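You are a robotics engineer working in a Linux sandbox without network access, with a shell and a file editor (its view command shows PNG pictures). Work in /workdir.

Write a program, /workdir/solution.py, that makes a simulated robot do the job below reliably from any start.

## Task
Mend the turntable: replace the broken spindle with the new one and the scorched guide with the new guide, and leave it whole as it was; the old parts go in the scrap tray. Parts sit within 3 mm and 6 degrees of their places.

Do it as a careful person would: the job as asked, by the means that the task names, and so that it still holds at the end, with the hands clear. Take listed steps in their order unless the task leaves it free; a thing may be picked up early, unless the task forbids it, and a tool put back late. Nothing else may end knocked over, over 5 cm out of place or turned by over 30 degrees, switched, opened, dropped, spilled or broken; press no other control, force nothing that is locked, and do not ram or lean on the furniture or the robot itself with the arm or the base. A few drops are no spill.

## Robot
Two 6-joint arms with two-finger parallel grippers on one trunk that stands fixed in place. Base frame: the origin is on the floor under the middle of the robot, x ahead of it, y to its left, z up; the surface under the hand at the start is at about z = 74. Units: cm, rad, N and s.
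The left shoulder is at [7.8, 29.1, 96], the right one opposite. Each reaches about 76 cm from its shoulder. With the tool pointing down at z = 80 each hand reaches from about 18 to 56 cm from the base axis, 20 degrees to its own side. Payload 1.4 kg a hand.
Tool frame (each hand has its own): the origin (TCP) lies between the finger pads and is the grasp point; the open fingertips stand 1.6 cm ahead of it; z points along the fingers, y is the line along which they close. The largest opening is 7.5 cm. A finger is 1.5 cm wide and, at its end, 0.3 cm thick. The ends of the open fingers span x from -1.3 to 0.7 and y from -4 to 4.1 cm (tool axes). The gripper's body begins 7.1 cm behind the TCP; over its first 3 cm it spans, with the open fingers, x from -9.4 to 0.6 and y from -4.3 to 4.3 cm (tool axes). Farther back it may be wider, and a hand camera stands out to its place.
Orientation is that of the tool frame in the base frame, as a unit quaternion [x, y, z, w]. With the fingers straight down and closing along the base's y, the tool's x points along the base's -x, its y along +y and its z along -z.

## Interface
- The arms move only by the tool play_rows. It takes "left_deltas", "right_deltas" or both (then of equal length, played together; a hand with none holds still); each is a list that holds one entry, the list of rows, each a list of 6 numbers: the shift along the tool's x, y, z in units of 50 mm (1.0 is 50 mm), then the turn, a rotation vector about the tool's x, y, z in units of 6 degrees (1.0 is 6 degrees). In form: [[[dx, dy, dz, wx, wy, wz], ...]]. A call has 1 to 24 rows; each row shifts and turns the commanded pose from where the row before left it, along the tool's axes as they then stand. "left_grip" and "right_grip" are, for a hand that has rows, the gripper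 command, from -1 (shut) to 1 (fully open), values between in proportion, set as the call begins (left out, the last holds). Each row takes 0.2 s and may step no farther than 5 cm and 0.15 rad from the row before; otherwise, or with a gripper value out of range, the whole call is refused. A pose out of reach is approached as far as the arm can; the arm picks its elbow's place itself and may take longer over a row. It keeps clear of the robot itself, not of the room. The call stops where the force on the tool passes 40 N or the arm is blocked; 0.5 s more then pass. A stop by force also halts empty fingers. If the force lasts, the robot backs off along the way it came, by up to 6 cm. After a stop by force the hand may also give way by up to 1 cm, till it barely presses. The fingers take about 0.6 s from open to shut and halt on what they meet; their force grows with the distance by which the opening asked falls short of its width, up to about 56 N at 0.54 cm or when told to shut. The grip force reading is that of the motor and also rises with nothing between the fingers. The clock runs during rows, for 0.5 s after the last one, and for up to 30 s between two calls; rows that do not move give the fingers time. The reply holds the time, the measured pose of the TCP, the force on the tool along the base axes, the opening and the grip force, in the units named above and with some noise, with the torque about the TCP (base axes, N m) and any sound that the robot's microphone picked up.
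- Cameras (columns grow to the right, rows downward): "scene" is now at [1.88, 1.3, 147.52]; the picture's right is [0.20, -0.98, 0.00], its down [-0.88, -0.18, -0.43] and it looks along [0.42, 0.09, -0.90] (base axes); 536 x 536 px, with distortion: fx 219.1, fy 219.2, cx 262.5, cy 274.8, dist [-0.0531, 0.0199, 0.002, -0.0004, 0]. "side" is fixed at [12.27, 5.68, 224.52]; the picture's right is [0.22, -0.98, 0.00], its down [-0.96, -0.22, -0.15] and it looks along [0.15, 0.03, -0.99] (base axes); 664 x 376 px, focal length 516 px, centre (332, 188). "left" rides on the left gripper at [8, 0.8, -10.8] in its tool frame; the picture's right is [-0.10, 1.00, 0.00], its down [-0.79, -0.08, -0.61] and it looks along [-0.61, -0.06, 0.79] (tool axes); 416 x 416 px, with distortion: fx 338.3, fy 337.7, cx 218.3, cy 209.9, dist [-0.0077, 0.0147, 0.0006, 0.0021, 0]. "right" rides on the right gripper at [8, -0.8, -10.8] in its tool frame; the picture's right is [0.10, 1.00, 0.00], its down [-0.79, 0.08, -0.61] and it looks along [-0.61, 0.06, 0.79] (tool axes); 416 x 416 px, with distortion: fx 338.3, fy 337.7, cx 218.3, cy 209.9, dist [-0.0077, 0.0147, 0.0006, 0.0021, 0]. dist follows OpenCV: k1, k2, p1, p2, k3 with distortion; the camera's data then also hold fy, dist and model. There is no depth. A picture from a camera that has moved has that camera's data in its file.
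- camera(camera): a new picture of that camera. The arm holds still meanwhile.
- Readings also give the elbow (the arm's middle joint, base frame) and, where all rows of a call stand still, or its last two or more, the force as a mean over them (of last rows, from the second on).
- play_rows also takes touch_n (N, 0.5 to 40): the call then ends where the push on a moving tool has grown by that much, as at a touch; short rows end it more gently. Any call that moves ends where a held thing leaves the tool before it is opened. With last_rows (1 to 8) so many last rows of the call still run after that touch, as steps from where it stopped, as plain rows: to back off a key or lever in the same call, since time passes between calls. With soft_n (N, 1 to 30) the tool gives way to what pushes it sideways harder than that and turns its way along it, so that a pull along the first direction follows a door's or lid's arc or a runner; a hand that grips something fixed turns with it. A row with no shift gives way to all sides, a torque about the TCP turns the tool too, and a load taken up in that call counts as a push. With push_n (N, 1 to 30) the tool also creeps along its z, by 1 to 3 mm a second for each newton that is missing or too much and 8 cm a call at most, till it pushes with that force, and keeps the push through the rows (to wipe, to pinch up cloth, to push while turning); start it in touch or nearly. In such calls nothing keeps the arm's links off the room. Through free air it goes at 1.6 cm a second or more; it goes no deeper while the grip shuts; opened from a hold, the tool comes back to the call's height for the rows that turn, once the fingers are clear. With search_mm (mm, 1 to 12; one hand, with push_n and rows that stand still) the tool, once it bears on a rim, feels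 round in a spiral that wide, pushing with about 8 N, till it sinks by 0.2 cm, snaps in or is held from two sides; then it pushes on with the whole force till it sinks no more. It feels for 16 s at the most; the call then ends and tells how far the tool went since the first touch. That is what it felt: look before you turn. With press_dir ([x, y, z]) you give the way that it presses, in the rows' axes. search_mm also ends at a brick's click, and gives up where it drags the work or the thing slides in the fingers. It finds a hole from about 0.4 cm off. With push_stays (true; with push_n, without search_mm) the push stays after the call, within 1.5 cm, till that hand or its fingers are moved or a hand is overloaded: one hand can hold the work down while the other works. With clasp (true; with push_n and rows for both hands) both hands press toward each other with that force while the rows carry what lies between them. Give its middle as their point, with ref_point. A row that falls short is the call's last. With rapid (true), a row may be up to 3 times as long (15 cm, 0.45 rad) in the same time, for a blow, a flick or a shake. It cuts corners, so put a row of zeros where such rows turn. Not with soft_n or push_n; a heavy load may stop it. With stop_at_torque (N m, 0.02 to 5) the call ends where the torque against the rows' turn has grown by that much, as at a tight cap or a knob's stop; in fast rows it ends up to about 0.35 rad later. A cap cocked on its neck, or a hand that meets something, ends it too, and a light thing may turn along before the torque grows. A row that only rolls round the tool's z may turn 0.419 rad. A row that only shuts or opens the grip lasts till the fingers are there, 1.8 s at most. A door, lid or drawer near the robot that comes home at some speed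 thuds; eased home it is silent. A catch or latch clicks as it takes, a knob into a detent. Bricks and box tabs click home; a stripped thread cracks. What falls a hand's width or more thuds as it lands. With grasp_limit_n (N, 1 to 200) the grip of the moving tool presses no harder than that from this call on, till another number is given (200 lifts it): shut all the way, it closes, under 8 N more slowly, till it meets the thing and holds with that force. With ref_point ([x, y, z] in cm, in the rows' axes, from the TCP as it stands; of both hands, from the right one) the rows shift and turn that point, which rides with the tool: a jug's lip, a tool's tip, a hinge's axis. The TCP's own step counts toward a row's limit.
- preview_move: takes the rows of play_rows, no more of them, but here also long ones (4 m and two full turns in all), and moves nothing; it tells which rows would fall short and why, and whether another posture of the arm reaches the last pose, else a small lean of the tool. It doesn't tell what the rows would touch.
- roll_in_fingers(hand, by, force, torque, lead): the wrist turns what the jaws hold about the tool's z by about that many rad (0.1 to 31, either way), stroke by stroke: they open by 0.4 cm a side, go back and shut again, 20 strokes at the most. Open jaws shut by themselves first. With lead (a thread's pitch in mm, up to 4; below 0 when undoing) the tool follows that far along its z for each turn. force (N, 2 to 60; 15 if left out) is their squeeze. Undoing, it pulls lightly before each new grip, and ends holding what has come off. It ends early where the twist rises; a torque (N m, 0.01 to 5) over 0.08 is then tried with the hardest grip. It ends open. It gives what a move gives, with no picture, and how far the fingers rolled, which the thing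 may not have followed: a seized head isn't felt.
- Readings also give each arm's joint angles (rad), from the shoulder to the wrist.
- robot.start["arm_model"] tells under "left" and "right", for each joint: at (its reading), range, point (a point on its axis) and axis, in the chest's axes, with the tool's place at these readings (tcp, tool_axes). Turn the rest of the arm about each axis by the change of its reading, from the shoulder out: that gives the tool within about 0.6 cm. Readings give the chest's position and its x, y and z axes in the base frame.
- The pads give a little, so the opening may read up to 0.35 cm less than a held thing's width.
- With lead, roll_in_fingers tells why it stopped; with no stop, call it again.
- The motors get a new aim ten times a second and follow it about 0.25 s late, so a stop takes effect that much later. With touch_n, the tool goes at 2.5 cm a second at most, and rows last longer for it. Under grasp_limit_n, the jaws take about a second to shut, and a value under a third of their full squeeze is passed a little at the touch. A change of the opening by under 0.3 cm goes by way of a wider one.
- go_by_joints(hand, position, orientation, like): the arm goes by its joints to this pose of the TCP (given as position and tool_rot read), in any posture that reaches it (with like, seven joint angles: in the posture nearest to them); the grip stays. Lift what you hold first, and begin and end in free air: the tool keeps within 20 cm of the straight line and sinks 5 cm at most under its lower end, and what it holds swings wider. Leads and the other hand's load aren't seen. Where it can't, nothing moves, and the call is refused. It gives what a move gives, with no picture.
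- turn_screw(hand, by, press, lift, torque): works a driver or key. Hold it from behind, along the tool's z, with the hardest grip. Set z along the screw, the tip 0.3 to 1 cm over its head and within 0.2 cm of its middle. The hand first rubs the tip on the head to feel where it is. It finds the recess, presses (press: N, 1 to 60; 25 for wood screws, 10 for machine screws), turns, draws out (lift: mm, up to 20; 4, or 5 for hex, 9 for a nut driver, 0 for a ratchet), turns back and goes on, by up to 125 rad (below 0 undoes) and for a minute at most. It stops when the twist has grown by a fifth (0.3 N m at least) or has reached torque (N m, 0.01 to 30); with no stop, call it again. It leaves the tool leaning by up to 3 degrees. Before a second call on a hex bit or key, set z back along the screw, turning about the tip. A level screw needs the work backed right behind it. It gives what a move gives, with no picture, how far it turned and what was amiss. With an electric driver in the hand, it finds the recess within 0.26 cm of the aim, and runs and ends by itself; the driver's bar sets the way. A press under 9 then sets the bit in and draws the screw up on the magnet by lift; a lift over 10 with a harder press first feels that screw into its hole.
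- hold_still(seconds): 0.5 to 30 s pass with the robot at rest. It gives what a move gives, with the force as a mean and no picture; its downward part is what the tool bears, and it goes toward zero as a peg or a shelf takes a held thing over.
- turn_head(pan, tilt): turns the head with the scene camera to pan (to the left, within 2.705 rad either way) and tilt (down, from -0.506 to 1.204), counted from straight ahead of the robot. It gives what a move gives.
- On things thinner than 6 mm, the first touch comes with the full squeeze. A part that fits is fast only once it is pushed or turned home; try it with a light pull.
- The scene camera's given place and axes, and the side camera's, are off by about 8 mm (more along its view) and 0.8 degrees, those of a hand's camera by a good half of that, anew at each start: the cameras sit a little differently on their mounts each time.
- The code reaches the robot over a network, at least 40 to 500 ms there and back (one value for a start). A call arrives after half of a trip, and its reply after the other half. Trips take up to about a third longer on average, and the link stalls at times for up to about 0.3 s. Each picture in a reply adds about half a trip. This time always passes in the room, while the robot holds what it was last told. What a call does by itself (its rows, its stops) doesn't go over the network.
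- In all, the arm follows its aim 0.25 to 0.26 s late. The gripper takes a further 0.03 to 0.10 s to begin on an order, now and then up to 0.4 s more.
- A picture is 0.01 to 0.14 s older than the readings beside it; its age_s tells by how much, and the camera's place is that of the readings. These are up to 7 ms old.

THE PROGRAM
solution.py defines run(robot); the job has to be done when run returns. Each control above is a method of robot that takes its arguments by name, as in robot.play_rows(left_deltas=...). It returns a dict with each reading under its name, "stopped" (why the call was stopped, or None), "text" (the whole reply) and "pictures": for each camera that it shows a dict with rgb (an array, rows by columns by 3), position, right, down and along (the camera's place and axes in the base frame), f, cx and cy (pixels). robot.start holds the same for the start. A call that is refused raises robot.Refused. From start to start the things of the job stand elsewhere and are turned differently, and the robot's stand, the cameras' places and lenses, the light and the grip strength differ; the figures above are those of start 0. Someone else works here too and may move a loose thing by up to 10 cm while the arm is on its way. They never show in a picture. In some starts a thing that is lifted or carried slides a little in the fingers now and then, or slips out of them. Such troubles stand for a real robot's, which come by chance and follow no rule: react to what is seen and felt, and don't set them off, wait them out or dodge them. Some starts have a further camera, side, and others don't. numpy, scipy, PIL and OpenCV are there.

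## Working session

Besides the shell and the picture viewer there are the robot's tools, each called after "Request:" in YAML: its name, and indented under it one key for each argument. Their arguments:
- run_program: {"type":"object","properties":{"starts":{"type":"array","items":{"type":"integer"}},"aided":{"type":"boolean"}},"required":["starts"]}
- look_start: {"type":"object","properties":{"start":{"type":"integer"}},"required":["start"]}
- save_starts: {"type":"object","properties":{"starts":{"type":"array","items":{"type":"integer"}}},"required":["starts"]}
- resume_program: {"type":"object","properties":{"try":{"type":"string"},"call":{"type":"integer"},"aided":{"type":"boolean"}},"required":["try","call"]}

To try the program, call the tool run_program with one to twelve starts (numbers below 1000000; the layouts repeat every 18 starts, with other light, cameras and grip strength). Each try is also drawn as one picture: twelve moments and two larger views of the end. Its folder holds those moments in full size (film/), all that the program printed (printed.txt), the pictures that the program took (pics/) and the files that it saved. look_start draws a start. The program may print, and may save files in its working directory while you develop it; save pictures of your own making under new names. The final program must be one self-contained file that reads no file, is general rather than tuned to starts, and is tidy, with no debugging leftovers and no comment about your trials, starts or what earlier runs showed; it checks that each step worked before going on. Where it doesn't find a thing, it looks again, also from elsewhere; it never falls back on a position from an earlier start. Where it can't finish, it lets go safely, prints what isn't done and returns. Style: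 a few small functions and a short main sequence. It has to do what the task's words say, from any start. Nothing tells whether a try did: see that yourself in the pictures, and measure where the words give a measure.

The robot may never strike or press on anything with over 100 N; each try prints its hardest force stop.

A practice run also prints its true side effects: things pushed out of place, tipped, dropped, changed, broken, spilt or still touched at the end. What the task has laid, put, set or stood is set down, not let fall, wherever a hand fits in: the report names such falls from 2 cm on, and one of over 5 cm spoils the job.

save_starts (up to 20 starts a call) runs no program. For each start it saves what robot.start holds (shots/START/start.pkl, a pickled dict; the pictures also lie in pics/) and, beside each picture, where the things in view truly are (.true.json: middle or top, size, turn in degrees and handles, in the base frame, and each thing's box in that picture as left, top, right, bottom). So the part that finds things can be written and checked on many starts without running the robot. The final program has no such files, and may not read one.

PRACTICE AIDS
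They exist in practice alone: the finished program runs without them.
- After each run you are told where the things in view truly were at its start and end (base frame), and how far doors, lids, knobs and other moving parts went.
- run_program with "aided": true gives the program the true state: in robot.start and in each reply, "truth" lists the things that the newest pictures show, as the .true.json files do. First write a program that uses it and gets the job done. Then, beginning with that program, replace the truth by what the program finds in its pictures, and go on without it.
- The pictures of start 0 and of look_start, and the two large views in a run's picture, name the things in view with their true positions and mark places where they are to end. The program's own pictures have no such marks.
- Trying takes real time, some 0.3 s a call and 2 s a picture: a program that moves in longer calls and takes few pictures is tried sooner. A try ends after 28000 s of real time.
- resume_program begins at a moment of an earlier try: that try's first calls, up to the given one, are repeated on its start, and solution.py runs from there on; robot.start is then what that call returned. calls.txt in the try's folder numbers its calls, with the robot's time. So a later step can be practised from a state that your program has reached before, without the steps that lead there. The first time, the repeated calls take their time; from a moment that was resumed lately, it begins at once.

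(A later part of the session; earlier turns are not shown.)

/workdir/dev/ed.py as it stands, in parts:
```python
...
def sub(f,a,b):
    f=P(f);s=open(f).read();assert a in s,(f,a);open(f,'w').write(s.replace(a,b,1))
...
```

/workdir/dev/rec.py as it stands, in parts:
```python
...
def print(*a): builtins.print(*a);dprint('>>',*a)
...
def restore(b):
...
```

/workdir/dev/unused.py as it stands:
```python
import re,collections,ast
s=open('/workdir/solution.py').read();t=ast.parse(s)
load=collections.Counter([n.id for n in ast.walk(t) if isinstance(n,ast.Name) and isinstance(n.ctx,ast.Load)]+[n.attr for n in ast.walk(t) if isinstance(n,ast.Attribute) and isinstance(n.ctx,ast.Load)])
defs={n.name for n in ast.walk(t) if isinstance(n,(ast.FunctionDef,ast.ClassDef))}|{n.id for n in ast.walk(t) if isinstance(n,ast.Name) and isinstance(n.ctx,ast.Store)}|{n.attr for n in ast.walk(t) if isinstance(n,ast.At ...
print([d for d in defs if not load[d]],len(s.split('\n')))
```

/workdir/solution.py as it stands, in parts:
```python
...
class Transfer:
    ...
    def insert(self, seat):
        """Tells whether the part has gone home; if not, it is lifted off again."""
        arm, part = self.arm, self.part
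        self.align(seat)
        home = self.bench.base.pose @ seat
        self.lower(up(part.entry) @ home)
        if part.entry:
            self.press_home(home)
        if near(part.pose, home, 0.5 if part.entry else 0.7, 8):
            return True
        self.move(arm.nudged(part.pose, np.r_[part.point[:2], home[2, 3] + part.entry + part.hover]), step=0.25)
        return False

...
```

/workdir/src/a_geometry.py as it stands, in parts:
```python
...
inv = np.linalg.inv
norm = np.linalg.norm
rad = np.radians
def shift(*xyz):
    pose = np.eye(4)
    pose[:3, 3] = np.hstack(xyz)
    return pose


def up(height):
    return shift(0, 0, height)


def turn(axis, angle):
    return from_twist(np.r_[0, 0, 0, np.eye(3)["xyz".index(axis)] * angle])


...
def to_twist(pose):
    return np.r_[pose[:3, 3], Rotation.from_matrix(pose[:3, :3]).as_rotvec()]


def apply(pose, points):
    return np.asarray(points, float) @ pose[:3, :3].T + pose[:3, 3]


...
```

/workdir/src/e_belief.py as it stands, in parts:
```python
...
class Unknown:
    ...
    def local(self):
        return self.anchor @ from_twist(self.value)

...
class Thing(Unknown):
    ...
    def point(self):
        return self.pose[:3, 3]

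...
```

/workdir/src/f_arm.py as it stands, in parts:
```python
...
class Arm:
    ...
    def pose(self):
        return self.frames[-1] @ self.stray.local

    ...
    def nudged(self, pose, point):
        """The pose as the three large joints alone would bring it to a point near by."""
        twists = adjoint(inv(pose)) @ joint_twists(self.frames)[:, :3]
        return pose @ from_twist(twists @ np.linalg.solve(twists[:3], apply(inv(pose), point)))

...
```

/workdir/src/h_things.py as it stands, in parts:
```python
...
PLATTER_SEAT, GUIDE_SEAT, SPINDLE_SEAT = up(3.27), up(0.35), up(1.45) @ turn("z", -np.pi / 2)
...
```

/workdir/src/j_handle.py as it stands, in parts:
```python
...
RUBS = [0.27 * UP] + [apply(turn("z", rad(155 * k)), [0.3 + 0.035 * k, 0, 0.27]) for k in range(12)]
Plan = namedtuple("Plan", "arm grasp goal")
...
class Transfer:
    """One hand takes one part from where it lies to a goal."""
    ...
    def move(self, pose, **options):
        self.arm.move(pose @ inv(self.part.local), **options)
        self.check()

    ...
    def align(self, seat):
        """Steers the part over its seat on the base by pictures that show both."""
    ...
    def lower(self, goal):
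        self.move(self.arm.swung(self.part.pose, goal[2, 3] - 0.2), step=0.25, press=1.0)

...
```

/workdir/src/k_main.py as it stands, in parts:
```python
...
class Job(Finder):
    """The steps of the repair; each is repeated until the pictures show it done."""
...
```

```bash
cd /workdir && cat dev/z1.py && cat mk.py && cat dev/ed.py && cat src/k_main.py
```

```text
def main(r):
    b=Job(r);restore(b);part=b.platter;arm=part.holder
    g=min(part.grasps,key=lambda g:norm(to_twist(part.local@g.tool)*[1,1,1,5,5,5]))
    T=Transfer(b,part,Plan(arm,g,b.base.pose@PLATTER_SEAT));T.droop=-np.sign(g.tool[:2,1]@g.tool[:2,3])*part.droop(arm.opening)
    def show(s):
        p=b.look(b.right);q=b.sighting(p,part);t=[t for t in p.truth if t['name']==part.name][0]
        print(s,t['centre'],t['tilt'],apply(inv(b.base.pose),q[:3,3]),'hand',apply(inv(b.base.pose),arm.pose[:3,3]),arm.opening)
    show('hover');T.lower(T.goal);show('low');pose=arm.pose
    print((T.goal@inv(part.local))[2,3]-pose[2,3])
    part.come_to_rest();arm.load=NO_LOAD;arm.move(up(0.25)@pose,press=0,left_grip=-1,grasp_limit_n=10);show('rest')
    arm.grip(2.4);show('2.4')
    arm.move(pose@up(-2.5),up(3)@pose@up(-3.5),step=.6);show('up')
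import sys,glob,pickle,zlib,base64
script=sys.argv[1];out=''.join(open(f).read() for f in sorted(glob.glob('/workdir/src/*.py')))
if script!='final':
    if len(sys.argv)>2:
        out+='CALL0=%s\n'%sys.argv[3]
        f=glob.glob('/workdir/runs/%s*/snaps.pkl'%sys.argv[2])
        if f: out+='SNAP=%r\n'%base64.b64encode(zlib.compress(pickle.load(open(sorted(f)[0],'rb'))[int(sys.argv[3])]))
    out+=''.join(open('/workdir/dev/%s.py'%n).read() for n in ['rec']+script.split('+'))
open('/workdir/solution.py','w').write(out);compile(out,'solution.py','exec')
def P(f): return '/workdir/'+f if '/' in f else '/workdir/src/%s.py'%f
def sub(f,a,b):
    f=P(f);s=open(f).read();assert a in s,(f,a);open(f,'w').write(s.replace(a,b,1))
def cut(f,a,b,new=''):
    f=P(f);s=open(f).read();i=s.index(a);j=s.index(b,i+1) if b else len(s);open(f,'w').write(s[:i]+new+s[j:])
# ---------------------------------------------------------------- the job

LEEWAYS = (0.15, 0.15, 0.16, 0.17, 0.18, 0.2, 0.22, 0.24, 0.24, 0.24, 0.24, 0.24)
GUIDE_LEEWAYS = (0.21, 0.22, 0.23, 0.24, 0.25, 0.26)
TRUST, GLASS_SHIFT = np.array([[0.15], [1.0]]), np.array([[0.28], [0.0]])


class Job(Finder):
    """The steps of the repair; each is repeated until the pictures show it done."""

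    def bring(self, part, arrived, goals, arms, fitting=False):
        """Takes the part to one of the goals, by way of the bare table if no grasp suits both ends."""
        for leeway in LEEWAYS:
            self.require(part)
            if arrived(leeway):
                return
            poses = goals()
            plan = make_plan(self, part, poses, arms)
            transfer = Transfer(self, part, plan or self.plan_regrasp(part, poses, arms))
            try:
                if plan and fitting:
                    transfer.fit()
                else:
                    transfer.lay()
            except Retry as trouble:
                print(f"{part.name}: {trouble}; trying again")
                part.failed += (transfer.origin @ transfer.grasp.tool,)
                part.loosen(spread(0.4, 3))
            finally:
                transfer.let_go()
        raise GiveUp(f"the {part.name} does not get to its place")

    def stopovers(self, part, goals, arms, spare):
        """Lists of poses on the bare table that bring the part nearer to its goals, the most useful first."""
        def leading(poses, targets):
            good = np.array([any(ways_to_hold(self, part, pose, targets, arms)) for pose in poses])
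            safe = good & np.roll(good, 1) & np.roll(good, -1)
            return list(compress(poses, safe if safe.any() else good))

        wish = apply(self.base.pose, [-12, 34 * arms[0].outward, -5])
        place = self.free_place(arms[0], part, wish, wish, spare)
        stands = spins(shift(place) @ part.rests[0], 0, 360, 15)
        yield leading(stands, goals)
        if tilt(part.pose) > rad(20):
            turned = spins(part.lying_at(place), 0, 360, 15)
            yield leading(turned, goals)
            yield stands
            yield leading(turned, stands)
            yield spins(shift(place) @ part.on_edge, 0, 360, 15)

    def plan_regrasp(self, part, goals, arms):
        """Tries a place near by, then a roomy one; at last the hand makes do with less room."""
        for margin, spare in product((HAND_MARGIN, HAND_MARGIN / 2), (1.8, 9)):
            for poses in self.stopovers(part, goals, arms, spare):
                plan = make_plan(self, part, poses, arms, margin)
                if plan:
                    return plan
        raise GiveUp(f"no hand can take the {part.name}")

    def near_seat(self, part, pose, distance):
        return any(near(self.base.pose @ seat, pose, distance, 4) for seat in part.seats)

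    def seated(self, part, leeway):
        """A part that snaps into a socket is centred by that."""
        centred = self.snapped if part.entry else norm(apply(inv(self.base.pose), part.point)[:2]) < leeway
        return centred and self.near_seat(part, part.pose, 0.5)

    def install(self, part, arms, arrived=None):
        def goals():
            return [self.base.pose @ seat for seat in part.seats]

        self.bring(part, arrived or partial(self.seated, part), goals, arms, fitting=True)

    def in_tray(self, part):
        self.require(self.tray)
        return (np.abs(apply(inv(self.tray.pose) @ part.pose, part.balls[:, :3])) < [11.3, 12.3, 3]).all()

    def scrap(self, part):
        """A part that has fallen into the tray is taken up again and set down, if a hand fits in."""
        def goals():
            floor = self.tray.pose @ up(-2.6)
            rest = part.lying_at(floor[:3, 3]) if tilt(part.pose) > rad(40) else floor @ part.rests[0]
            return spins(rest, 0, 360, 15)

        self.bring(part, lambda _: self.in_tray(part), goals, [self.right, self.left])
        if part.fallen:
            with suppress(GiveUp):
                self.bring(part, lambda _: self.in_tray(part) and not part.fallen, goals, [self.right, self.left])

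    def take_out(self, part):
        """Once an old part is off the base the work can go on; the tray is checked again at the end."""
        try:
            self.scrap(part)
        except GiveUp:
            if norm(part.point - self.base.point) < 20:
                raise

    def set_platter_aside(self):
        platter, guide = self.platter, self.new_guide

        def arrived(_):
            return platter.point[2] < TABLE_Z + 3 and norm(platter.point - guide.point) > platter.radius + 6

        def goals():
            place = self.free_place(self.left, platter, apply(self.base.pose, [0, 48, -5]), [38, 45])
            return spins(shift(place) @ platter.rests[0], 0, 360, 10)

        self.bring(platter, arrived, goals, [self.left])

    def find_old_guide(self):
        """The new guide is to be turned as the old one is."""
        base, guide = self.base, self.old_guide
        pictures = filter(self.see_hub, self.views(self.right, base.point, 30))
        in_well = [(guide.rests, base.point[2] - 0.4)]
        if not any(self.spot(picture, guide, base.point, 1, in_well) for picture in pictures):
            self.require(guide)
        self.new_guide.seats = spins(GUIDE_SEAT @ turn("z", yaw(inv(base.pose) @ guide.pose)), 0, 360, 120)

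    def replace_spindle(self):
        self.take_out(self.old_spindle)
        self.put_spindle_in()

    def put_spindle_in(self):
        self.install(self.new_spindle, [self.right, self.left])

    def replace_guide(self):
        self.take_out(self.old_guide)
        self.put_guide_in()

    def put_guide_in(self):
        """The platter must not lie on the guide or in its way."""
        self.new_guide.loosen(spread(0.4, 2))
        self.find(self.new_guide, patience=1)
        self.set_platter_aside()
        self.install(self.new_guide, [self.left, self.right])

    def misfits(self):
        """How far platter and guide lie off the spindle, from two sides: glass shifts things along a view."""
        parts, ways, offsets = (self.platter, self.new_guide), [], []
        for arm in (self.right, self.left):
            for picture in islice(self.views(arm, self.base.point + 3 * UP, 38), 3):
                self.see_hub(picture)
                spindle, *poses = found = [self.sighting(picture, part) for part in (self.new_spindle, *parts)]
                if all(pose is not None for pose in found) and self.near_seat(self.new_guide, poses[1], 1.5):
                    way = turn("z", -heading(self.base.point - arm.camera.point))[:2, :2]
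                    ways.extend(TRUST * way)
                    offsets.extend(TRUST * (way @ (poses - spindle)[:, :2, 3].T + GLASS_SHIFT))
                    break
        return norm(np.linalg.lstsq(ways, offsets, rcond=None)[0], axis=0) if ways else (np.inf, np.inf)

    def put_platter_back(self):
        """The platter may push the guide aside or ride up on the spindle; then both are put in anew."""
        platter, misfits = self.platter, np.full(2, np.inf)

        def arrived(leeway):
            height = apply(inv(self.base.pose @ PLATTER_SEAT), platter.point)[2]
            if height < -1.3:
                return False
            misfits[:] = self.misfits() if height < 0.33 else np.inf
            if not self.near_seat(platter, platter.pose, 0.6):
                misfits[0] = np.inf
            return misfits[0] < min(leeway + 0.06, 0.25) or misfits[1] > guide_leeway

        for attempt, guide_leeway in enumerate(GUIDE_LEEWAYS):
            if attempt or not self.snapped:
                self.set_platter_aside()
                self.put_spindle_in()
                self.put_guide_in()
            self.install(platter, [self.left, self.right], arrived)
            if misfits[1] <= guide_leeway and self.snapped:
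                return
        raise GiveUp("the platter does not settle on the guide")

    def check_scrap(self):
        self.scrap(self.old_spindle)
        self.scrap(self.old_guide)

    def clear_hands(self):
        for arm in (self.left, self.right, self.left):
            self.park(arm)


def run(robot):
    job = Job(robot)
    to_do = {"find the things": job.survey,
             "take the platter off": job.set_platter_aside,
             "see how the old guide lies": job.find_old_guide,
             "replace the spindle": job.replace_spindle,
             "replace the guide": job.replace_guide,
             "put the platter back": job.put_platter_back,
             "check the scrap tray": job.check_scrap}
    try:
        for name, step in list(to_do.items()):
            step()
            del to_do[name]
        print("The turntable is mended.")
    except GiveUp as reason:
        print(f"Stopped, as {reason}. Not done: {', '.join(to_do)}.")
    finally:
        job.clear_hands()
```

```bash
cd /workdir && sed -n 150,185p runs/072_start176/calls.txt | cut -c1-150; cat dev/z0.py | head -120
```

```text
150 283.1 s play_rows
151 284.5 s play_rows
152 286.2 s play_rows
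153 287.1 s play_rows
154 287.2 s camera
155 289.1 s play_rows
156 290.0 s play_rows
157 290.2 s camera
158 293.0 s play_rows
159 295.0 s play_rows
160 297.2 s play_rows
161 299.7 s play_rows
162 301.9 s play_rows
163 304.2 s play_rows
164 306.6 s play_rows
165 309.0 s play_rows
166 311.1 s play_rows
167 313.4 s play_rows
168 315.6 s play_rows
169 318.1 s play_rows
170 320.4 s play_rows
171 322.6 s play_rows
172 325.1 s play_rows
173 326.0 s play_rows
174 326.1 s camera
175 328.4 s play_rows
176 330.2 s play_rows
177 332.1 s play_rows
178 333.8 s play_rows
179 335.6 s play_rows
180 337.5 s play_rows
181 339.2 s play_rows
182 341.2 s play_rows
183 342.1 s play_rows
184 342.2 s camera
185 344.6 s play_rows
def main(r):
    b=Job(r);steps=[b.survey,b.set_platter_aside,b.find_old_guide,b.replace_spindle,b.replace_guide,b.put_platter_back,b.check_scrap,b.clear_hands]
    b.stage=0;restore(b)
    for i in range(b.stage,len(steps)):
        b.stage=i;dprint('=====',steps[i].__name__,len(r.log)-1);steps[i]()
```

```bash
cd /workdir && cat dev/rec.py && grep -n "class NewSpindle" -A45 src/h_things.py | head -90
```

```text
import pickle, time
np.set_printoptions(precision=2, suppress=True, linewidth=190)
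import builtins
_out=open('dbg.txt','w')
def dprint(*a): builtins.print(*a,file=_out,flush=True)
def print(*a): builtins.print(*a);dprint('>>',*a)
SNAP=globals().get('SNAP')
BENCH=[]
def plain(v): return isinstance(v,(np.ndarray,float,int,bool,str,np.generic,type(None))) or type(v) in (tuple,list) and all(map(plain,v))
def objects(b):
    O={'bench':b,'belief':b.belief}
    for a in (b.left,b.right):
        O[a.side]=a
        for k,v in vars(a).items():
            if isinstance(v,Unknown): O[a.side+k]=v
    for t in b.things: O[t.name]=t
    return O
def snapshot(b):
    return pickle.dumps({n:{k:(('arm',v.side) if isinstance(v,Arm) else v) for k,v in vars(o).items() if (plain(v) or isinstance(v,Arm)) and k not in ('balls','solids','rests')} for n,o in objects(b).items()})
def restore(b):
    if not SNAP: return False
    import base64,zlib
    D=pickle.loads(zlib.decompress(base64.b64decode(SNAP)))
    for n,o in objects(b).items():
        for k,v in D.get(n,{}).items():
            if n=='belief':
                cur=getattr(o,k);cur[tuple(slice(0,m) for m in v.shape)]=v
            else: setattr(o,k,getattr(b,v[1]) if type(v) is tuple and len(v)==2 and isinstance(v[0],str) and v[0]=='arm' else v)
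    return True
_binit=Bench.__init__
def binit(self,r): _binit(self,r);BENCH.append(self)
Bench.__init__=binit
class Rec:
    def __init__(s,r):
        s._r=r;s.start=dict(r.start);s.log=[('start',{},s.start)];s.Refused=r.Refused;s.last=r.start;s.truth={};s.note(r.start);s.snaps={};s.n0=globals().get('CALL0',0)
        if s.start['t']>1:
            if not SNAP:
                for h in ('left','right'): s.start.update(r.go_by_joints(hand=h,position=s.start[h+'_position'],orientation=s.start[h+'_tool_rot']));s.n0+=1
            s.start['pictures']={h:r.camera(camera=h)['pictures'][h] for h in ('left','right')};s.n0+=2
        s.log+=[('none',{},{})]*s.n0
    def note(s,o): s.truth.update({t['name']:t for t in o.get('truth',[])})
    def snap(s):
        if BENCH: s.snaps[len(s.log)-1]=snapshot(BENCH[0])
    def __getattr__(s,n):
        def f(**k):
            o=getattr(s._r,n)(**k);s.log.append((n,k,o));s.last=o;s.note(o);return o
        return f
    def save(s):
        s.snap();pickle.dump(s.log,open('log.pkl','wb'));pickle.dump(s.snaps,open('snaps.pkl','wb'))
    def tr(s,*names):
        for t in s.last.get('truth',[]):
            if t['name'] in names: dprint('    TRUE',t['name'],t['centre'],'yaw',t['yaw'],'tilt',t['tilt'],t['foot_top_z'])
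def run(robot):
    r=Rec(robot)
    try: main(r)
    except Exception as e:
        import traceback;dprint(traceback.format_exc());print('EXC',repr(e)[:200])
    finally: r.save()
DBG={'n':0,'obs':[]}
def pstr(P): return '%s yaw %.1f tilt %.1f'%(P[:3,3],np.degrees(yaw(P)),np.degrees(tilt(P)))
_measure,_observe,_look,_move=measure,observe,Arm.look,Arm.move
def measure(*a):
    out=_measure(*a);DBG['m']=out;return out
def observe(picture,thing,shape,free):
    ok=_observe(picture,thing,shape,free);fit,(sl,prior,ch,post)=DBG['m'];E=shape(inv(fit.pose)[:3,3]);usual=shape==getattr(thing,'shape',shape)
    DBG['obs'].append(dict(n=picture.n,name=thing.name,ok=ok,fit=fit.pose,share=fit.share,cam=picture.camera.pose,pose=thing.pose,prior=prior,change=ch,pts=E.points,free=np.packbits(free>.5),usual=usual))
    tr={t['name']:t for t in picture.truth}.get(thing.name)
    b=BENCH[0];rel='rel %s'%apply(inv(b.base.pose),thing.point) if thing is not b.base and norm(thing.point-b.base.point)<9 else ''
    if thing.name!='fingers' and (usual or ok): dprint('   pic',picture.n,picture.camera.holder.side[0],thing.name,('OK' if ok else 'NO')+'*'*(not usual),'%.2f/%d chi %.0f'%(fit.share,fit.count,ch@inv(prior)@ch),pstr(thing.pose),rel,'TRUE %s %s %s'%(tr['centre'],tr['yaw'],tr['tilt']) if tr else '')
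    return ok
def look_(self):
    p=_look(self);p.n=len(self.robot.log)-1;p.truth=self.robot.last.get('truth',[]);self.robot.last['cam']=self.camera.pose;self.robot.last['mount']=self.camera.local;self.robot.last['opening']=self.opening;self.robot.log[0][2]['obs']=DBG['obs'];return p
def move_(self,*g,**k):
    self.robot.snap();ok=_move(self,*g,**k);e=to_twist(self.pose@inv(g[-1]));o=self.robot.last
    dprint('#%d t%.0f'%(len(self.robot.log)-1,o['t']),self.side[0],'to',g[-1][:3,3].round(1),'err',self.pose[:3,3]-g[-1][:3,3],np.degrees(e[3:]).round(1),'trim %.0f'%(abs(self.trim).max()*1e3),'Fz',o[self.side+'_contact_force'][2],'w',self.opening,k.get('press',''),'' if ok else 'STOP %s'%self.robot.log[-2][2].get('stopped'),o.get('heard') or '',*[l for l in o['text'].split('\n') if 'leant' in l])
    return ok
Arm.look,Arm.move=look_,move_
if 'Job' in globals():
    _mis,_sig=Job.misfits,Finder.sighting
    def mis(self):
        o=_mis(self);T=self.left.robot.truth;dprint('>> MISFIT',np.array(o),[T[n]['centre'] for n in ('glass platter','new guide') if n in T]);return o
    def sig(self,p,t):
        o=_sig(self,p,t);f=DBG['m'][0];dprint('   sight',p.n,t.name,'%.2f/%d'%(f.share,f.count),'NONE' if o is None else pstr(inv(self.base.pose)@o));return o
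    Job.misfits,Finder.sighting=mis,sig
```

```bash
cd /workdir && cat src/h_things.py
```

```text
# ---------------------------------------------------------------- the things of the job

PAD = np.array([0.0, 0.0, 0.6])
TIP_CORNERS = np.array([[0.69, 0.0, 1.39], [-0.39, 0.0, 1.39]])
PLATTER_SEAT, GUIDE_SEAT, SPINDLE_SEAT = up(3.27), up(0.35), up(1.45) @ turn("z", -np.pi / 2)
Grasp = namedtuple("Grasp", "tool opening widths cost")


def pinch(lean):
    """A tool that points down, leaning about its closing line, with its lowest corner at z = 0."""
    tool = turn("y", -rad(lean)) @ FINGERS_DOWN @ shift(-PAD)
    return up(-apply(tool, TIP_CORNERS)[:, 2].min()) @ tool


def radial_grasps(angles, radius, z, leans, opening, widths, slant=0, cost=0.0):
    """Grasps that close along a radius, with the hand facing either way round."""
    places = [turn("z", rad(angle)) @ shift(radius, 0, z) @ turn("y", rad(slant)) for angle in angles]
    return [Grasp(place @ turn("z", rad(way)) @ pinch(lean), opening, widths, cost + (abs(lean - 12) / 60) ** 2)
            for place, way, lean in product(places, (90, -90), leans)]


def moved(grasps, *poses):
    return [grasp._replace(tool=pose @ grasp.tool) for pose in poses for grasp in grasps]


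def glass_rim(eye, z, channel=DARK):
    """The platter shows a dark line along those parts of its rim that are seen about from above."""
    edges = outline(circle(12.19, z, 180), channel)
    rays = eye - edges.points
    slant = np.arctan2(-(rays * edges.points)[:, :2].sum(1) / 12.19, rays[:, 2])
    return only(edges, (slant > rad(-23)) & (slant < rad(32)))


class Base(Thing):
    """Its frame lies on the hub, 5 cm over the table, with x toward the back wall."""
    solids = (box((-15.3, 15.3), (-15.1, 15.1), (-5, 0.0)), box((14.5, 15.3), (-15.1, 15.1), (0, 4.6)),
              box((-15.3, -9.3), (-15.1, 15.1), (-5, 0.4)), box((9.3, 15), (-15.1, 15.1), (-5, 0.4)),
              box((-15, 15), (9.3, 15.1), (-5, 0.4)), box((-15, 15), (-15.1, -9.3), (-5, 0.4)),
              box((-15, 15), (14.7, 15.1), (-5, 0.9)), box((-15, 15), (-15.1, -14.7), (-5, 0.9)),
              box((-13, 13), (-17.2, 17.2), (-5, -4.6)), box((21, 60), (-30, 38), (-5, 24)),
              box((-80, 80), (76, 120), (-5, 80)))
    rests, cell, distance, covered = spins(up(5), -45, 46, 3), 0.4, 46, True

    well = joined(outline(circle(9.27, 0.46, 120)[::-1], PALE), outline(circle(0.8, 0.16, 24), DARK),
                  outline(circle(0.2, 0.18, 10) + [0, -3.1, 0], RED))

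    def shapes(self):
        return (self.shape if self.covered else lambda eye: self.well,)

    def shape(self, eye):
        """The front edge and the side rails, with the platter in its place."""
        parts = [outline([[-14.52, 14, 0.36], [-14.52, -14, 0.36]], PALE)]
        for side in (1, -1):
            for y, z in [(14.75, 0.89)] if eye[1] * side > 14.75 else [(14.75, 0.31), (15.0, 0.89)]:
                parts.append(outline([[14 * side, y * side, z], [-14 * side, y * side, z]], PALE))
        edges = joined(*parts)
        through = edges.points + (eye - edges.points) * 2.8 / eye[2]
        return joined(only(edges, norm(through[:, :2], axis=1) > 12.7), glass_rim(eye, PLATTER_SEAT[2, 3]))


class Tray(Thing):
    solids = (box((-11.5, 11.5), (-12.5, 12.5), (-3, -2.6)),
              *(box((x - 0.25, x + 0.25), (-12.5, 12.5), (-3, 0)) for x in (-11.3, 11.3)),
              *(box((-11.5, 11.5), (y - 0.25, y + 0.25), (-3, 0)) for y in (-12.3, 12.3)))
    rests, cell, distance = spins(up(3), -90, 90, 3), 0.5, 40

    def shape(self, eye):
        return silhouette(eye, [corners(box((-11.5, 11.5), (-12.5, 12.5), (-3, 0)))], RED, 0.8)


class Block(Thing):
    solids = (cylinder(2.8, (-1.6, 0)),)
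    rests, cell, distance = [up(1.6)], 0.15, 24

    def shape(self, eye):
        return joined(outline(circle(2.8, 0, 48), ANY), outline(circle(0.75, 0, 24), DARK))


class Part(Thing):
    """A thing to be carried: it has grasps, a force to hold it with and a weight."""
    weight, cell, hover, on_edge = 0.0, 0.15, 0.9, up(2.3)
    lift, entry, foot = 3.0, 0.0, np.eye(4)
    watchers, snug = ("holder", "helper"), (0, FULL_OPENING)
    failed, fallen = (), False

    def droop(self, opening):
        return 0.0

    def has_its_colour(self, picture, pose):
        return True

    def come_to_rest(self):
        self.put(self.pose, spread(0.4, 3))

    def stances(self):
        """A flat part may also lie with one side up on something."""
        leaning = (up(self.radius * np.sin(angle)) @ turn("y", angle) @ rest
                   for angle in rad([12, 22]) for rest in self.rests[::8])
        return self.rests, [pose for lean in leaning for pose in spins(lean, 0, 360, 30)]

    def height(self, pose):
        """How far its frame lies over its lowest point at this pose."""
        return (self.balls[:, 3] - self.balls[:, :3] @ pose[2, :3]).max()

    def lying_at(self, place):
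        """Its pose if it lay at another place as it does now."""
        return shift(place - self.point) @ up(self.height(self.pose)) @ self.pose


class Spindle(Part):
    """Its frame lies on top of the head, with x toward the lobe that has the red dot."""
    lobe = np.r_[circle(2.46, 0, 4, -0.39, 0.39), circle(2.66, -0.54, 4, -0.386, 0.386),
                 prism(np.array([[1, 0.8, 0], [1, -0.8, 0]]), 0.22)]
    pieces = [prism(circle(1.36, 0, 30), 0.22), prism(circle(0.64, 0, 16), 2.65), *three(lobe)]
    dot = np.array([1.82, 0, 0])
    balls = np.r_[balls(np.concatenate(three([[2.1, 0.5, -0.2], [2.1, -0.5, -0.2], [1, 0, -0.2]])), 0.55),
                  balls([[0, 0, -0.3], [0, 0, -1.2], [0, 0, -2.1]], 0.65)]
    lying = up(1.95) @ turn("y", rad(-58))
    on_edge, on_head = up(2.2) @ turn("y", rad(-85)), turn("y", np.pi)
    rests = spins(up(2.78), 0, 120, 8) + spins(lying, 0, 360, 10)
    along_lobe = radial_grasps((0, 120, 240), 0.62, -1.0, range(-18, 43, 6), 5.6, (3.3, 4.5))
    across_lobes = radial_grasps([90], 0, -1.0, range(-84, 85, 6), 7.0, (4.6, 5.5), cost=0.25)
    by_stem = radial_grasps((30, 90, 150), 0, 1.0, range(-60, 61, 10), 3.2, (0.9, 1.6), cost=0.5)
    grasps = (along_lobe + moved(moved(across_lobes, shift(-0.4, 0, 0)), *spins(up(0), 0, 360, 120))
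              + moved(by_stem, on_head))
    radius, distance, force, hover, entry = 2.7, 22, 25, 0.6, 1.3
    foot, watchers, seats = up(-2.65), ("holder",), [SPINDLE_SEAT]

    def shapes(self):
        return self.shape, partial(self.shape, channel=COLD), partial(self.shape, channel=ANY)

    def has_its_colour(self, picture, pose):
        return np.median(sample(picture.channels[RED], picture.locate(apply(pose, self.balls[None, :, :3])))) < 0.5

    def stances(self):
        """It may also lie on its head, or askew against something."""
        tipped = [turn("y", -rad(tip)) @ turn("z", rad(roll)) for tip in (30, 55, 80, 150) for roll in (0, 30, 60, 90)]
        askew = [pose for tip in tipped for pose in spins(up(self.height(tip)) @ tip, 0, 360, 20)]
        return self.rests, spins(self.on_head, 0, 120, 8) + askew

    def shape(self, eye, channel=PALE):
        edges = silhouette(eye, self.pieces, channel, 0.2)
        return joined(edges, outline(circle(0.2, 0, 10) + self.dot, RED)) if eye[2] > 0.3 * norm(eye) else edges

    def orient(self, picture):
        spots = apply(self.pose, three(np.r_[circle(0.08, 0, 7), circle(0.45, 0, 7)] + self.dot))
        red = sample(picture.channels[RED], picture.locate(spots))
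        marks = red[:, :8].mean(1) - np.median(red[:, 8:], axis=1)
        shown = marks.max() > max(0.12, 2 * np.median(marks))
        if shown:
            self.spin(rad(120) * marks.argmax())
        return shown != (tilt(self.pose) > rad(100))


class BrokenSpindle(Spindle):
    grasps = [grasp._replace(widths=(0.7 * grasp.widths[0], grasp.widths[1])) for grasp in Spindle.grasps]

    def orient(self, picture):
        return super().orient(picture) or self.point[2] < TABLE_Z + 5

    def shape(self, eye, channel=DARK):
        """The ends of the two lobes without the dot are chipped, and so left out."""
        edges = super().shape(eye, channel)
        return only(edges, (norm(edges.points[:, :2], axis=1) < 2.1) | (edges.points[:, 0] > 0.5))


class Guide(Part):
    """Its frame lies in the middle of the band, with x toward a wheel."""
    band = [prism(np.r_[circle(7.14, 0.4, 2, a, a + rad(12)), circle(7.52, 0.4, 2, a, a + rad(12))], 0.8)
            for a in rad(np.arange(0, 360, 12))]
    wheels = three(apply(turn("y", np.pi / 2), prism(circle(0.68, 8.27, 16), 0.55)))
    balls = np.r_[balls(circle(7.4, 0, 48), 0.45), balls(circle(7.8, 0, 3), 0.7)]
    rests, distance = spins(up(0.7), 0, 120, 4), 30
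    grasps = radial_grasps([a for a in range(0, 360, 10) if 30 <= a % 120 <= 90], 7.33, -0.05, range(0, 37, 12),
                           1.9, (0.12, 0.9))
    radius, force = 8.3, 30

    def shapes(self):
        return self.shape, self.plain_shape

    def shape(self, eye):
        return joined(outline(circle(7.52, 0.4, 60), PALE, 1), outline(circle(7.14, 0.4, 60)[::-1], PALE, 1),
                      silhouette(eye, self.wheels, DARK, 0.2, self.band))

    def rim(self, eye):
        return circle(7.5, 0.4, 80)

    def plain_shape(self, eye, channel=ANY):
        return joined(silhouette(eye, self.band, channel, 0.8, self.wheels),
                      silhouette(eye, self.wheels, channel, 0.2, self.band))


class ScorchedGuide(Guide):
    wheels, share = three(apply(turn("y", np.pi / 2), prism(circle(0.62, 8.2, 16), 0.5))), 0.55
    grasps = moved(Guide.grasps, up(-0.2))

    def shape(self, eye):
        return self.plain_shape(eye, WARM)


class Platter(Part):
    """Its frame lies level with the top of the rim. Its balls reach lower than it does, as it may droop."""
    solids = (cylinder(12.2, (-1.2, 0)), cylinder(11.6, (-2.3, -1.2)))
    balls = np.r_[balls(circle(11.0, -1.4, 36), 1.4), balls(circle(8.2, -2.1, 24), 1.4), balls(circle(2, -1.7, 6), 1.4)]
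    lugs = np.concatenate(three(np.r_[circle(0.3, -2, 8), circle(0.5, -2, 16)] + [0, 2.05, 0]))
    rests, seats, distance, share, clear = [up(2.3)], [PLATTER_SEAT], 34, 0.75, True
    grasps = radial_grasps(range(0, 360, 20), 11.35, -1.5, range(0, 25, 12), 2.4, (0.2, 0.95), slant=30)
    radius, force, snug, weight, lift, watchers = 12.2, 200, (0.47, 0.72), 5.6, 4.2, ("helper",)

    def shapes(self):
        return self.shape, partial(self.shape, channel=ANY)

    def shape(self, eye, channel=DARK):
        return glass_rim(eye, 0, channel)

    def rim(self, eye):
        return self.shape(eye).points

    def orient(self, picture):
        """Over the table its lugs show as pale spots; faint ones count only where they are expected."""
        if self.point[2] > TABLE_Z + 4:
            return True
        angles = rad(np.arange(-60, 60))
        spots = np.array([apply(self.pose @ turn("z", angle), self.lugs) for angle in angles])
        pale = sample(picture.channels[PALE], picture.locate(spots))
        marks = np.clip(pale / np.median(pale), 0.9, 1.2).mean(1)
        shown = marks.max() - np.median(marks) > 0.015 or abs(angles[marks.argmax()]) < rad(8)
        if shown:
            self.spin(angles[marks.argmax()])
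        return shown or tilt(self.pose) > rad(3)

    def come_to_rest(self):
        self.rests = [Platter.rests[0] @ turn("z", yaw(self.pose))]
        flat = shift(self.point[:2], TABLE_Z) @ self.rests[0]
        if near(self.pose, flat, 1.2, 10):
            self.put(flat, spread([0.5, 0.5, 0.15], [0.4, 0.4, 3]))
        else:
            super().come_to_rest()

    def height(self, pose):
        return super().height(pose) - 1.2

    def droop(self, opening):
        """The sloping rim wedges between the fingers: the wider they stay, the lower its far side hangs."""
        return rad(np.interp(opening, (0.4, 0.55, 0.7, 1.0), (-5, 0, 1.5, 13)))
```

```bash
cd /workdir && cat > dev/z2.py <<'E'
def main(r):
    b=Job(r);restore(b);part=b.new_spindle;arm=part.holder
    g=min(part.grasps,key=lambda g:norm(to_twist(part.local@g.tool)*[1,1,1,5,5,5]))
    T=Transfer(b,part,Plan(arm,g,b.base.pose@SPINDLE_SEAT));seat=SPINDLE_SEAT
    for n in range(12):
        v='AB'[n%2]
        T.align(seat);home=b.base.pose@seat;trim=arm.trim
        T.lower(up(part.entry)@home)
        zs=[]
        for k,offset in enumerate(RUBS):
            foot = arm.nudged(part.pose @ part.foot, (home @ part.foot)[:3, 3] + offset)
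            T.move(foot @ inv(part.foot), step=0.2)
            if v=='B': arm.trim=trim
            zs.append(part.point[2]-home[2,3])
            if zs[-1]<.5: break
        print(v,'OK' if zs[-1]<.5 else 'FAIL',np.array(zs),b.snapped)
        arm.trim=trim
        T.move(arm.nudged(part.pose, np.r_[part.point[:2], home[2, 3] + part.entry + part.hover]), step=0.25)
E
python mk.py z2 072_start176 157; grep -n "^#15[0-9]\|^#16[0-9]\|^#17[0-9]" runs/072_start176/dbg.txt | cut -c1-170
```

```text
101:#150 t283 r to [44.1  3.7 82.9] err [0.08 0.08 0.12] [ 0.2 -0.2  0. ] trim 11 Fz -1.5 w 3.94   
102:#151 t284 r to [44.1  3.7 82.9] err [-0.29 -0.24 -0.41] [-0.5  0.6  0. ] trim 19 Fz -1.8 w 3.94   
103:#152 t286 r to [44.1  3.7 82.9] err [0.01 0.03 0.02] [ 0.1 -0.1 -0. ] trim 19 Fz -0.1 w 3.94   
107:#155 t289 r to [44.   3.7 82.9] err [-0.01 -0.08 -0.15] [-0.1  0.1 -0.1] trim 21 Fz 0.6 w 3.94   
111:#158 t293 r to [43.9  3.5 82.1] err [-0.09 -0.08 -0.11] [-0.1  0.1 -0. ] trim 21 Fz 1.5 w 3.94 1.0  
112:#159 t295 r to [43.9  3.6 81.3] err [0.11 0.01 0.67] [ 0.3 -0.4 -0.1] trim 20 Fz -0.2 w 3.94 None  
113:#160 t297 r to [44.2  3.6 81.3] err [-0.16  0.05  0.7 ] [-0.1  0.1  0.1] trim 14 Fz 1.4 w 3.94 None  
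114:#161 t300 r to [43.7  3.8 81.2] err [ 0.34 -0.11  0.61] [ 0.3 -0.7 -0.3] trim 18 Fz 0.6 w 3.94 None  
115:#162 t302 r to [44.2  3.3 81.2] err [-0.16  0.35  0.66] [ 0.4 -0.5  0.3] trim 26 Fz 3.4 w 3.94 None  
116:#163 t304 r to [43.8  4.  81.2] err [ 0.1  -0.21  0.57] [-0.  -0.2 -0.3] trim 30 Fz 4.5 w 3.94 None  
117:#164 t307 r to [43.9  3.2 81.2] err [0.01 0.49 0.61] [ 0.9 -0.9  0.4] trim 40 Fz 4.9 w 3.94 None  
118:#165 t309 r to [44.2  4.  81.3] err [-0.2  -0.2   0.53] [-0.4  0.5 -0.2] trim 40 Fz 5.5 w 3.94 None  
119:#166 t311 r to [43.6  3.4 81.2] err [0.38 0.33 0.53] [ 1.1 -1.2  0. ] trim 47 Fz 5.6 w 3.94 None  
120:#167 t313 r to [44.5  3.7 81.3] err [-0.46  0.08  0.51] [-0.2  0.4  0.3] trim 51 Fz 8.1 w 3.94 None  
121:#168 t316 r to [43.4  3.9 81.2] err [ 0.46 -0.07  0.49] [ 0.7 -0.6 -0.4] trim 54 Fz 7.8 w 3.94 None  
122:#169 t318 r to [44.4  3.2 81.2] err [-0.4   0.49  0.49] [0.4 0.2 0.6] trim 55 Fz 6.5 w 3.94 None  
123:#170 t320 r to [43.8  4.2 81.2] err [ 0.18 -0.44  0.48] [-0.1  0.1 -0.6] trim 57 Fz 7.8 w 3.94 None  
124:#171 t323 r to [44.   3.  81.2] err [0.04 0.69 0.51] [ 1.2 -0.8  0.4] trim 61 Fz 6.6 w 3.94 None  
125:#172 t325 r to [44.   3.6 82.9] err [-0.02  0.01 -1.05] [-0.2  0.3 -0.1] trim 56 Fz 4.0 w 3.94   
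129:#175 t328 r to [44.1  3.7 82.9] err [-0.13  0.02 -0.95] [-0.4  0.5  0.1] trim 47 Fz 3.1 w 3.94   
130:#176 t330 r to [44.1  3.6 82.9] err [-0.1   0.05 -0.91] [-0.4  0.4  0.1] trim 37 Fz 2.4 w 3.94   
131:#177 t332 r to [44.1  3.6 82.9] err [-0.02 -0.01 -0.86] [-0.2  0.3  0. ] trim 33 Fz 3.9 w 3.94   
132:#178 t334 r to [44.1  3.6 82.9] err [-0.2  -0.16 -0.94] [-0.5  0.6  0. ] trim 30 Fz -0.9 w 3.94   
133:#179 t336 r to [44.1  3.6 82.9] err [-0.17 -0.14 -0.92] [-0.7  0.8  0. ] trim 22 Fz -1.2 w 3.94   
```

Request:
resume_program:
  try: "072_start176"
  call: 157
  aided: true

```text
start 176: the program ran to its end; ended at 625 s after 207 calls; force stops 0; side effects: tt spindle is still touched; picture: runs/073_start176/film.png
truly, at the start (base frame, cm): new guide middle [41.1, 33.1, 74.7], turned -84.0 degrees; glass platter middle [43.0, 3.0, 81.1], turned -90.0 degrees; new spindle middle [29.4, -15.5, 75.4], turned 115.0 degrees; scorched guide middle [43.0, 3.0, 79.2], turned -40.0 degrees; scrap top [49.5, -29.0, 74.4], turned -90.0 degrees; drilled block middle [31.5, -22.0, 74.8], turned -90.0 degrees; first new guide wheel middle [41.9, 25.2, 74.7], turned to -0.0 degrees (shut 0.0, open 360.0); second new guide wheel middle [47.6, 37.8, 74.7], turned to -0.0 degrees (shut 0.0, open 360.0); scrap tray middle [49.5, -29.0, 75.5], turned -90.0 degrees
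truly, at the end (base frame, cm): new guide middle [41.1, 33.1, 74.7], turned -84.0 degrees; glass platter middle [43.9, 54.7, 75.2], turned -88.0 degrees; new spindle middle [42.9, 2.7, 80.3], turned -90.0 degrees; broken spindle middle [50.7, -29.4, 75.8], turned -91.0 degrees; scorched guide middle [43.0, 2.9, 79.2], turned -40.0 degrees; scrap top [49.5, -29.0, 74.4], turned -90.0 degrees; second scorched guide wheel middle [44.4, 10.7, 79.2], turned to 20.7 degrees (shut 0.0, open 360.0); third scorched guide wheel middle [35.4, 0.2, 79.2], turned to -36.9 degrees (shut 0.0, open 360.0); third new guide wheel middle [33.8, 36.4, 74.7], turned to -0.0 degrees (shut 0.0, open 360.0); first new guide wheel middle [41.9, 25.2, 74.7], turned to -0.0 degrees (shut 0.0, open 360.0); second new guide wheel middle [47.6, 37.8, 74.7], turned to -0.0 degrees (shut 0.0, open 360.0); drilled block middle [31.5, -22.0, 74.8], turned -90.0 degrees; scrap tray middle [49.5, -29.0, 75.5], turned -90.0 degrees; leaflet middle [78.2, 13.9, 87.3], turned -92.0 degrees
truly, parts that move: first new guide wheel turns from 0 (shut) to 360 (open) degrees: -0 at the start, -0 to -0 on the way, -0 at the end; second new guide wheel turns from 0 (shut) to 360 (open) degrees: -0 at the start, -0 to -0 on the way, -0 at the end; second scorched guide wheel turns from 0 (shut) to 360 (open) degrees: 20.7 at the start, 20.7 to 20.7 on the way, 20.7 at the end; third scorched guide wheel turns from 0 (shut) to 360 (open) degrees: -36.9 at the start, -36.9 to -36.9 on the way, -36.9 at the end; third new guide wheel turns from 0 (shut) to 360 (open) degrees: -0 at the start, -0 to -0 on the way, -0 at the end
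A FAIL [0.97 0.95 0.9  0.89 0.91 0.9  0.85 0.88 0.84 0.86 0.81 0.77 0.8 ] False
B OK [0.88 0.97 0.95 0.95 0.91 0.59 0.62 0.27] False
A FAIL [0.95 0.95 0.95 0.93 0.91 0.89 0.83 0.86 0.84 0.84 0.82 0.78 0.77] False
B OK [0.31] False
A OK [0.53 0.36] False
B OK [0.82 0.45] False
A OK [0.3] False
B OK [0.4] False
A OK [0.41] False
B OK [0.88 0.3 ] False
A OK [0.9  0.29] False
B OK [0.32] False
```

```bash
cd /workdir && cat > dev/z2.py <<'E'
def main(r):
    b=Job(r);restore(b);part=b.new_spindle;arm=part.holder
    g=min(part.grasps,key=lambda g:norm(to_twist(part.local@g.tool)*[1,1,1,5,5,5]))
    T=Transfer(b,part,Plan(arm,g,b.base.pose@SPINDLE_SEAT))
    for n in range(18):
        v='ABC'[n%3];seat=shift(apply(turn('z',rad(60*(n//3))),[.15,0,0]))@SPINDLE_SEAT
        T.align(seat);home=b.base.pose@seat;trim=arm.trim
        T.lower(up(part.entry)@home)
        zs=[]
        for k,offset in enumerate(RUBS):
            if v=='C' and k:
                foot=part.pose@part.foot
                T.move(arm.nudged(foot,np.r_[(home@part.foot)[:2,3]+offset[:2]*.7,foot[2,3]])@inv(part.foot),step=.2)
                arm.trim=trim
            foot = arm.nudged(part.pose @ part.foot, (home @ part.foot)[:3, 3] + offset)
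            T.move(foot @ inv(part.foot), step=0.2)
            if v!='A': arm.trim=trim
            zs.append(part.point[2]-home[2,3])
            if zs[-1]<.5: break
        print(v,'OK' if zs[-1]<.5 else 'FAIL',np.array(zs),b.snapped)
        arm.trim=trim
        T.move(arm.nudged(part.pose, np.r_[part.point[:2], home[2, 3] + part.entry + part.hover]), step=0.25)
E
python mk.py z2 072_start176 157
```

```text
(no output)
```

Request:
resume_program:
  try: "072_start176"
  call: 157
  aided: true

```text
start 176: the program ran to its end; ended at 1016 s after 428 calls; force stops 0; side effects: tt spindle is still touched; picture: runs/074_start176/film.png
truly, at the start (base frame, cm): new guide middle [41.1, 33.1, 74.7], turned -84.0 degrees; glass platter middle [43.0, 3.0, 81.1], turned -90.0 degrees; new spindle middle [29.4, -15.5, 75.4], turned 115.0 degrees; scorched guide middle [43.0, 3.0, 79.2], turned -40.0 degrees; scrap top [49.5, -29.0, 74.4], turned -90.0 degrees; drilled block middle [31.5, -22.0, 74.8], turned -90.0 degrees; first new guide wheel middle [41.9, 25.2, 74.7], turned to -0.0 degrees (shut 0.0, open 360.0); second new guide wheel middle [47.6, 37.8, 74.7], turned to -0.0 degrees (shut 0.0, open 360.0); scrap tray middle [49.5, -29.0, 75.5], turned -90.0 degrees
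truly, at the end (base frame, cm): new guide middle [41.1, 33.1, 74.7], turned -84.0 degrees; glass platter middle [43.9, 54.7, 75.2], turned -88.0 degrees; new spindle middle [43.0, 2.8, 79.1], turned -92.0 degrees; broken spindle middle [50.7, -29.4, 75.8], turned -91.0 degrees; scorched guide middle [43.0, 2.9, 79.2], turned -40.0 degrees; scrap top [49.5, -29.0, 74.4], turned -90.0 degrees; third scorched guide wheel middle [35.4, 0.2, 79.2], turned to -36.9 degrees (shut 0.0, open 360.0); third new guide wheel middle [33.8, 36.4, 74.7], turned to -0.0 degrees (shut 0.0, open 360.0); first new guide wheel middle [41.9, 25.2, 74.7], turned to -0.0 degrees (shut 0.0, open 360.0); second new guide wheel middle [47.6, 37.8, 74.7], turned to -0.0 degrees (shut 0.0, open 360.0); drilled block middle [31.5, -22.0, 74.8], turned -90.0 degrees; scrap tray middle [49.5, -29.0, 75.5], turned -90.0 degrees; leaflet middle [78.2, 13.9, 87.3], turned -92.0 degrees
truly, parts that move: first new guide wheel turns from 0 (shut) to 360 (open) degrees: -0 at the start, -0 to -0 on the way, -0 at the end; second new guide wheel turns from 0 (shut) to 360 (open) degrees: -0 at the start, -0 to -0 on the way, -0 at the end; second scorched guide wheel turns from 0 (shut) to 360 (open) degrees: 20.7 at the start, 20.7 to 20.7 on the way, 20.7 at the end; third scorched guide wheel turns from 0 (shut) to 360 (open) degrees: -36.9 at the start, -36.9 to -36.9 on the way, -36.9 at the end; third new guide wheel turns from 0 (shut) to 360 (open) degrees: -0 at the start, -0 to -0 on the way, -0 at the end
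A OK [0.94 0.91 0.08] True
B OK [0.99 0.9  1.28 0.98 1.01 0.96 0.98 0.93 0.96 0.58 0.54 0.38] False
C OK [0.36] False
A OK [0.54 0.4 ] False
B OK [0.43] False
C OK [1.55 1.47 0.5 ] False
A OK [0.39] False
B FAIL [1.01 0.99 0.95 0.96 0.97 0.94 0.95 0.97 0.97 1.02 1.02 0.97 0.98] False
C FAIL [0.95 1.03 1.03 0.98 1.02 0.81 1.11 0.99 0.98 1.15 0.96 1.01 1.  ] False
A OK [0.97 0.2 ] True
B OK [0.97 0.35] False
C OK [0.99 0.43] False
A OK [0.69 0.37] False
B FAIL [0.98 1.02 1.02 0.97 0.98 0.91 0.94 0.93 0.94 0.99 0.96 0.99 0.64] False
C OK [0.49] False
A OK [0.6  0.28] False
B OK [0.49] False
C OK [1.11 1.03 0.98 1.04 1.03 1.07 0.97 1.01 1.04 0.23] True
```

```bash
cd /workdir/dev && cat > e.py <<'E'
from ed import *
sub('j_handle',"""        home = self.bench.base.pose @ seat
        self.lower(up(part.entry) @ home)""","""        home, trim = self.bench.base.pose @ seat, arm.trim
        self.lower(up(part.entry) @ home)""")
sub('j_handle',"""            return True
        self.move(arm.nudged(part.pose, np.r_""","""            return True
        arm.trim = trim
        self.move(arm.nudged(part.pose, np.r_""")
E
python e.py && cd .. && python mk.py final && awk 'length>120' solution.py; python dev/unused.py; wc -l solution.py; grep -n "truth\|open(\|pickle\|dprint" solution.py; head -20 solution.py
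```

```text
['_', 'run'] 1862
1861 solution.py
"""Mends the turntable: platter off, old spindle and guide into the scrap tray, new ones in, platter back.

Things are found by fitting their outlines to the pictures of the hands' cameras. One Kalman filter keeps their
poses together with the errors of the arms' readings. Every step is checked by sight and repeated if need be.
"""
import re
from collections import namedtuple
from contextlib import suppress
from functools import lru_cache, partial
from itertools import chain, compress, cycle, islice, product, starmap

import cv2
import numpy as np
from scipy.spatial.distance import cdist
from scipy.spatial.transform import Rotation


# ---------------------------------------------------------------- poses (cm, rad)

UP = np.array([0.0, 0.0, 1.0])
```

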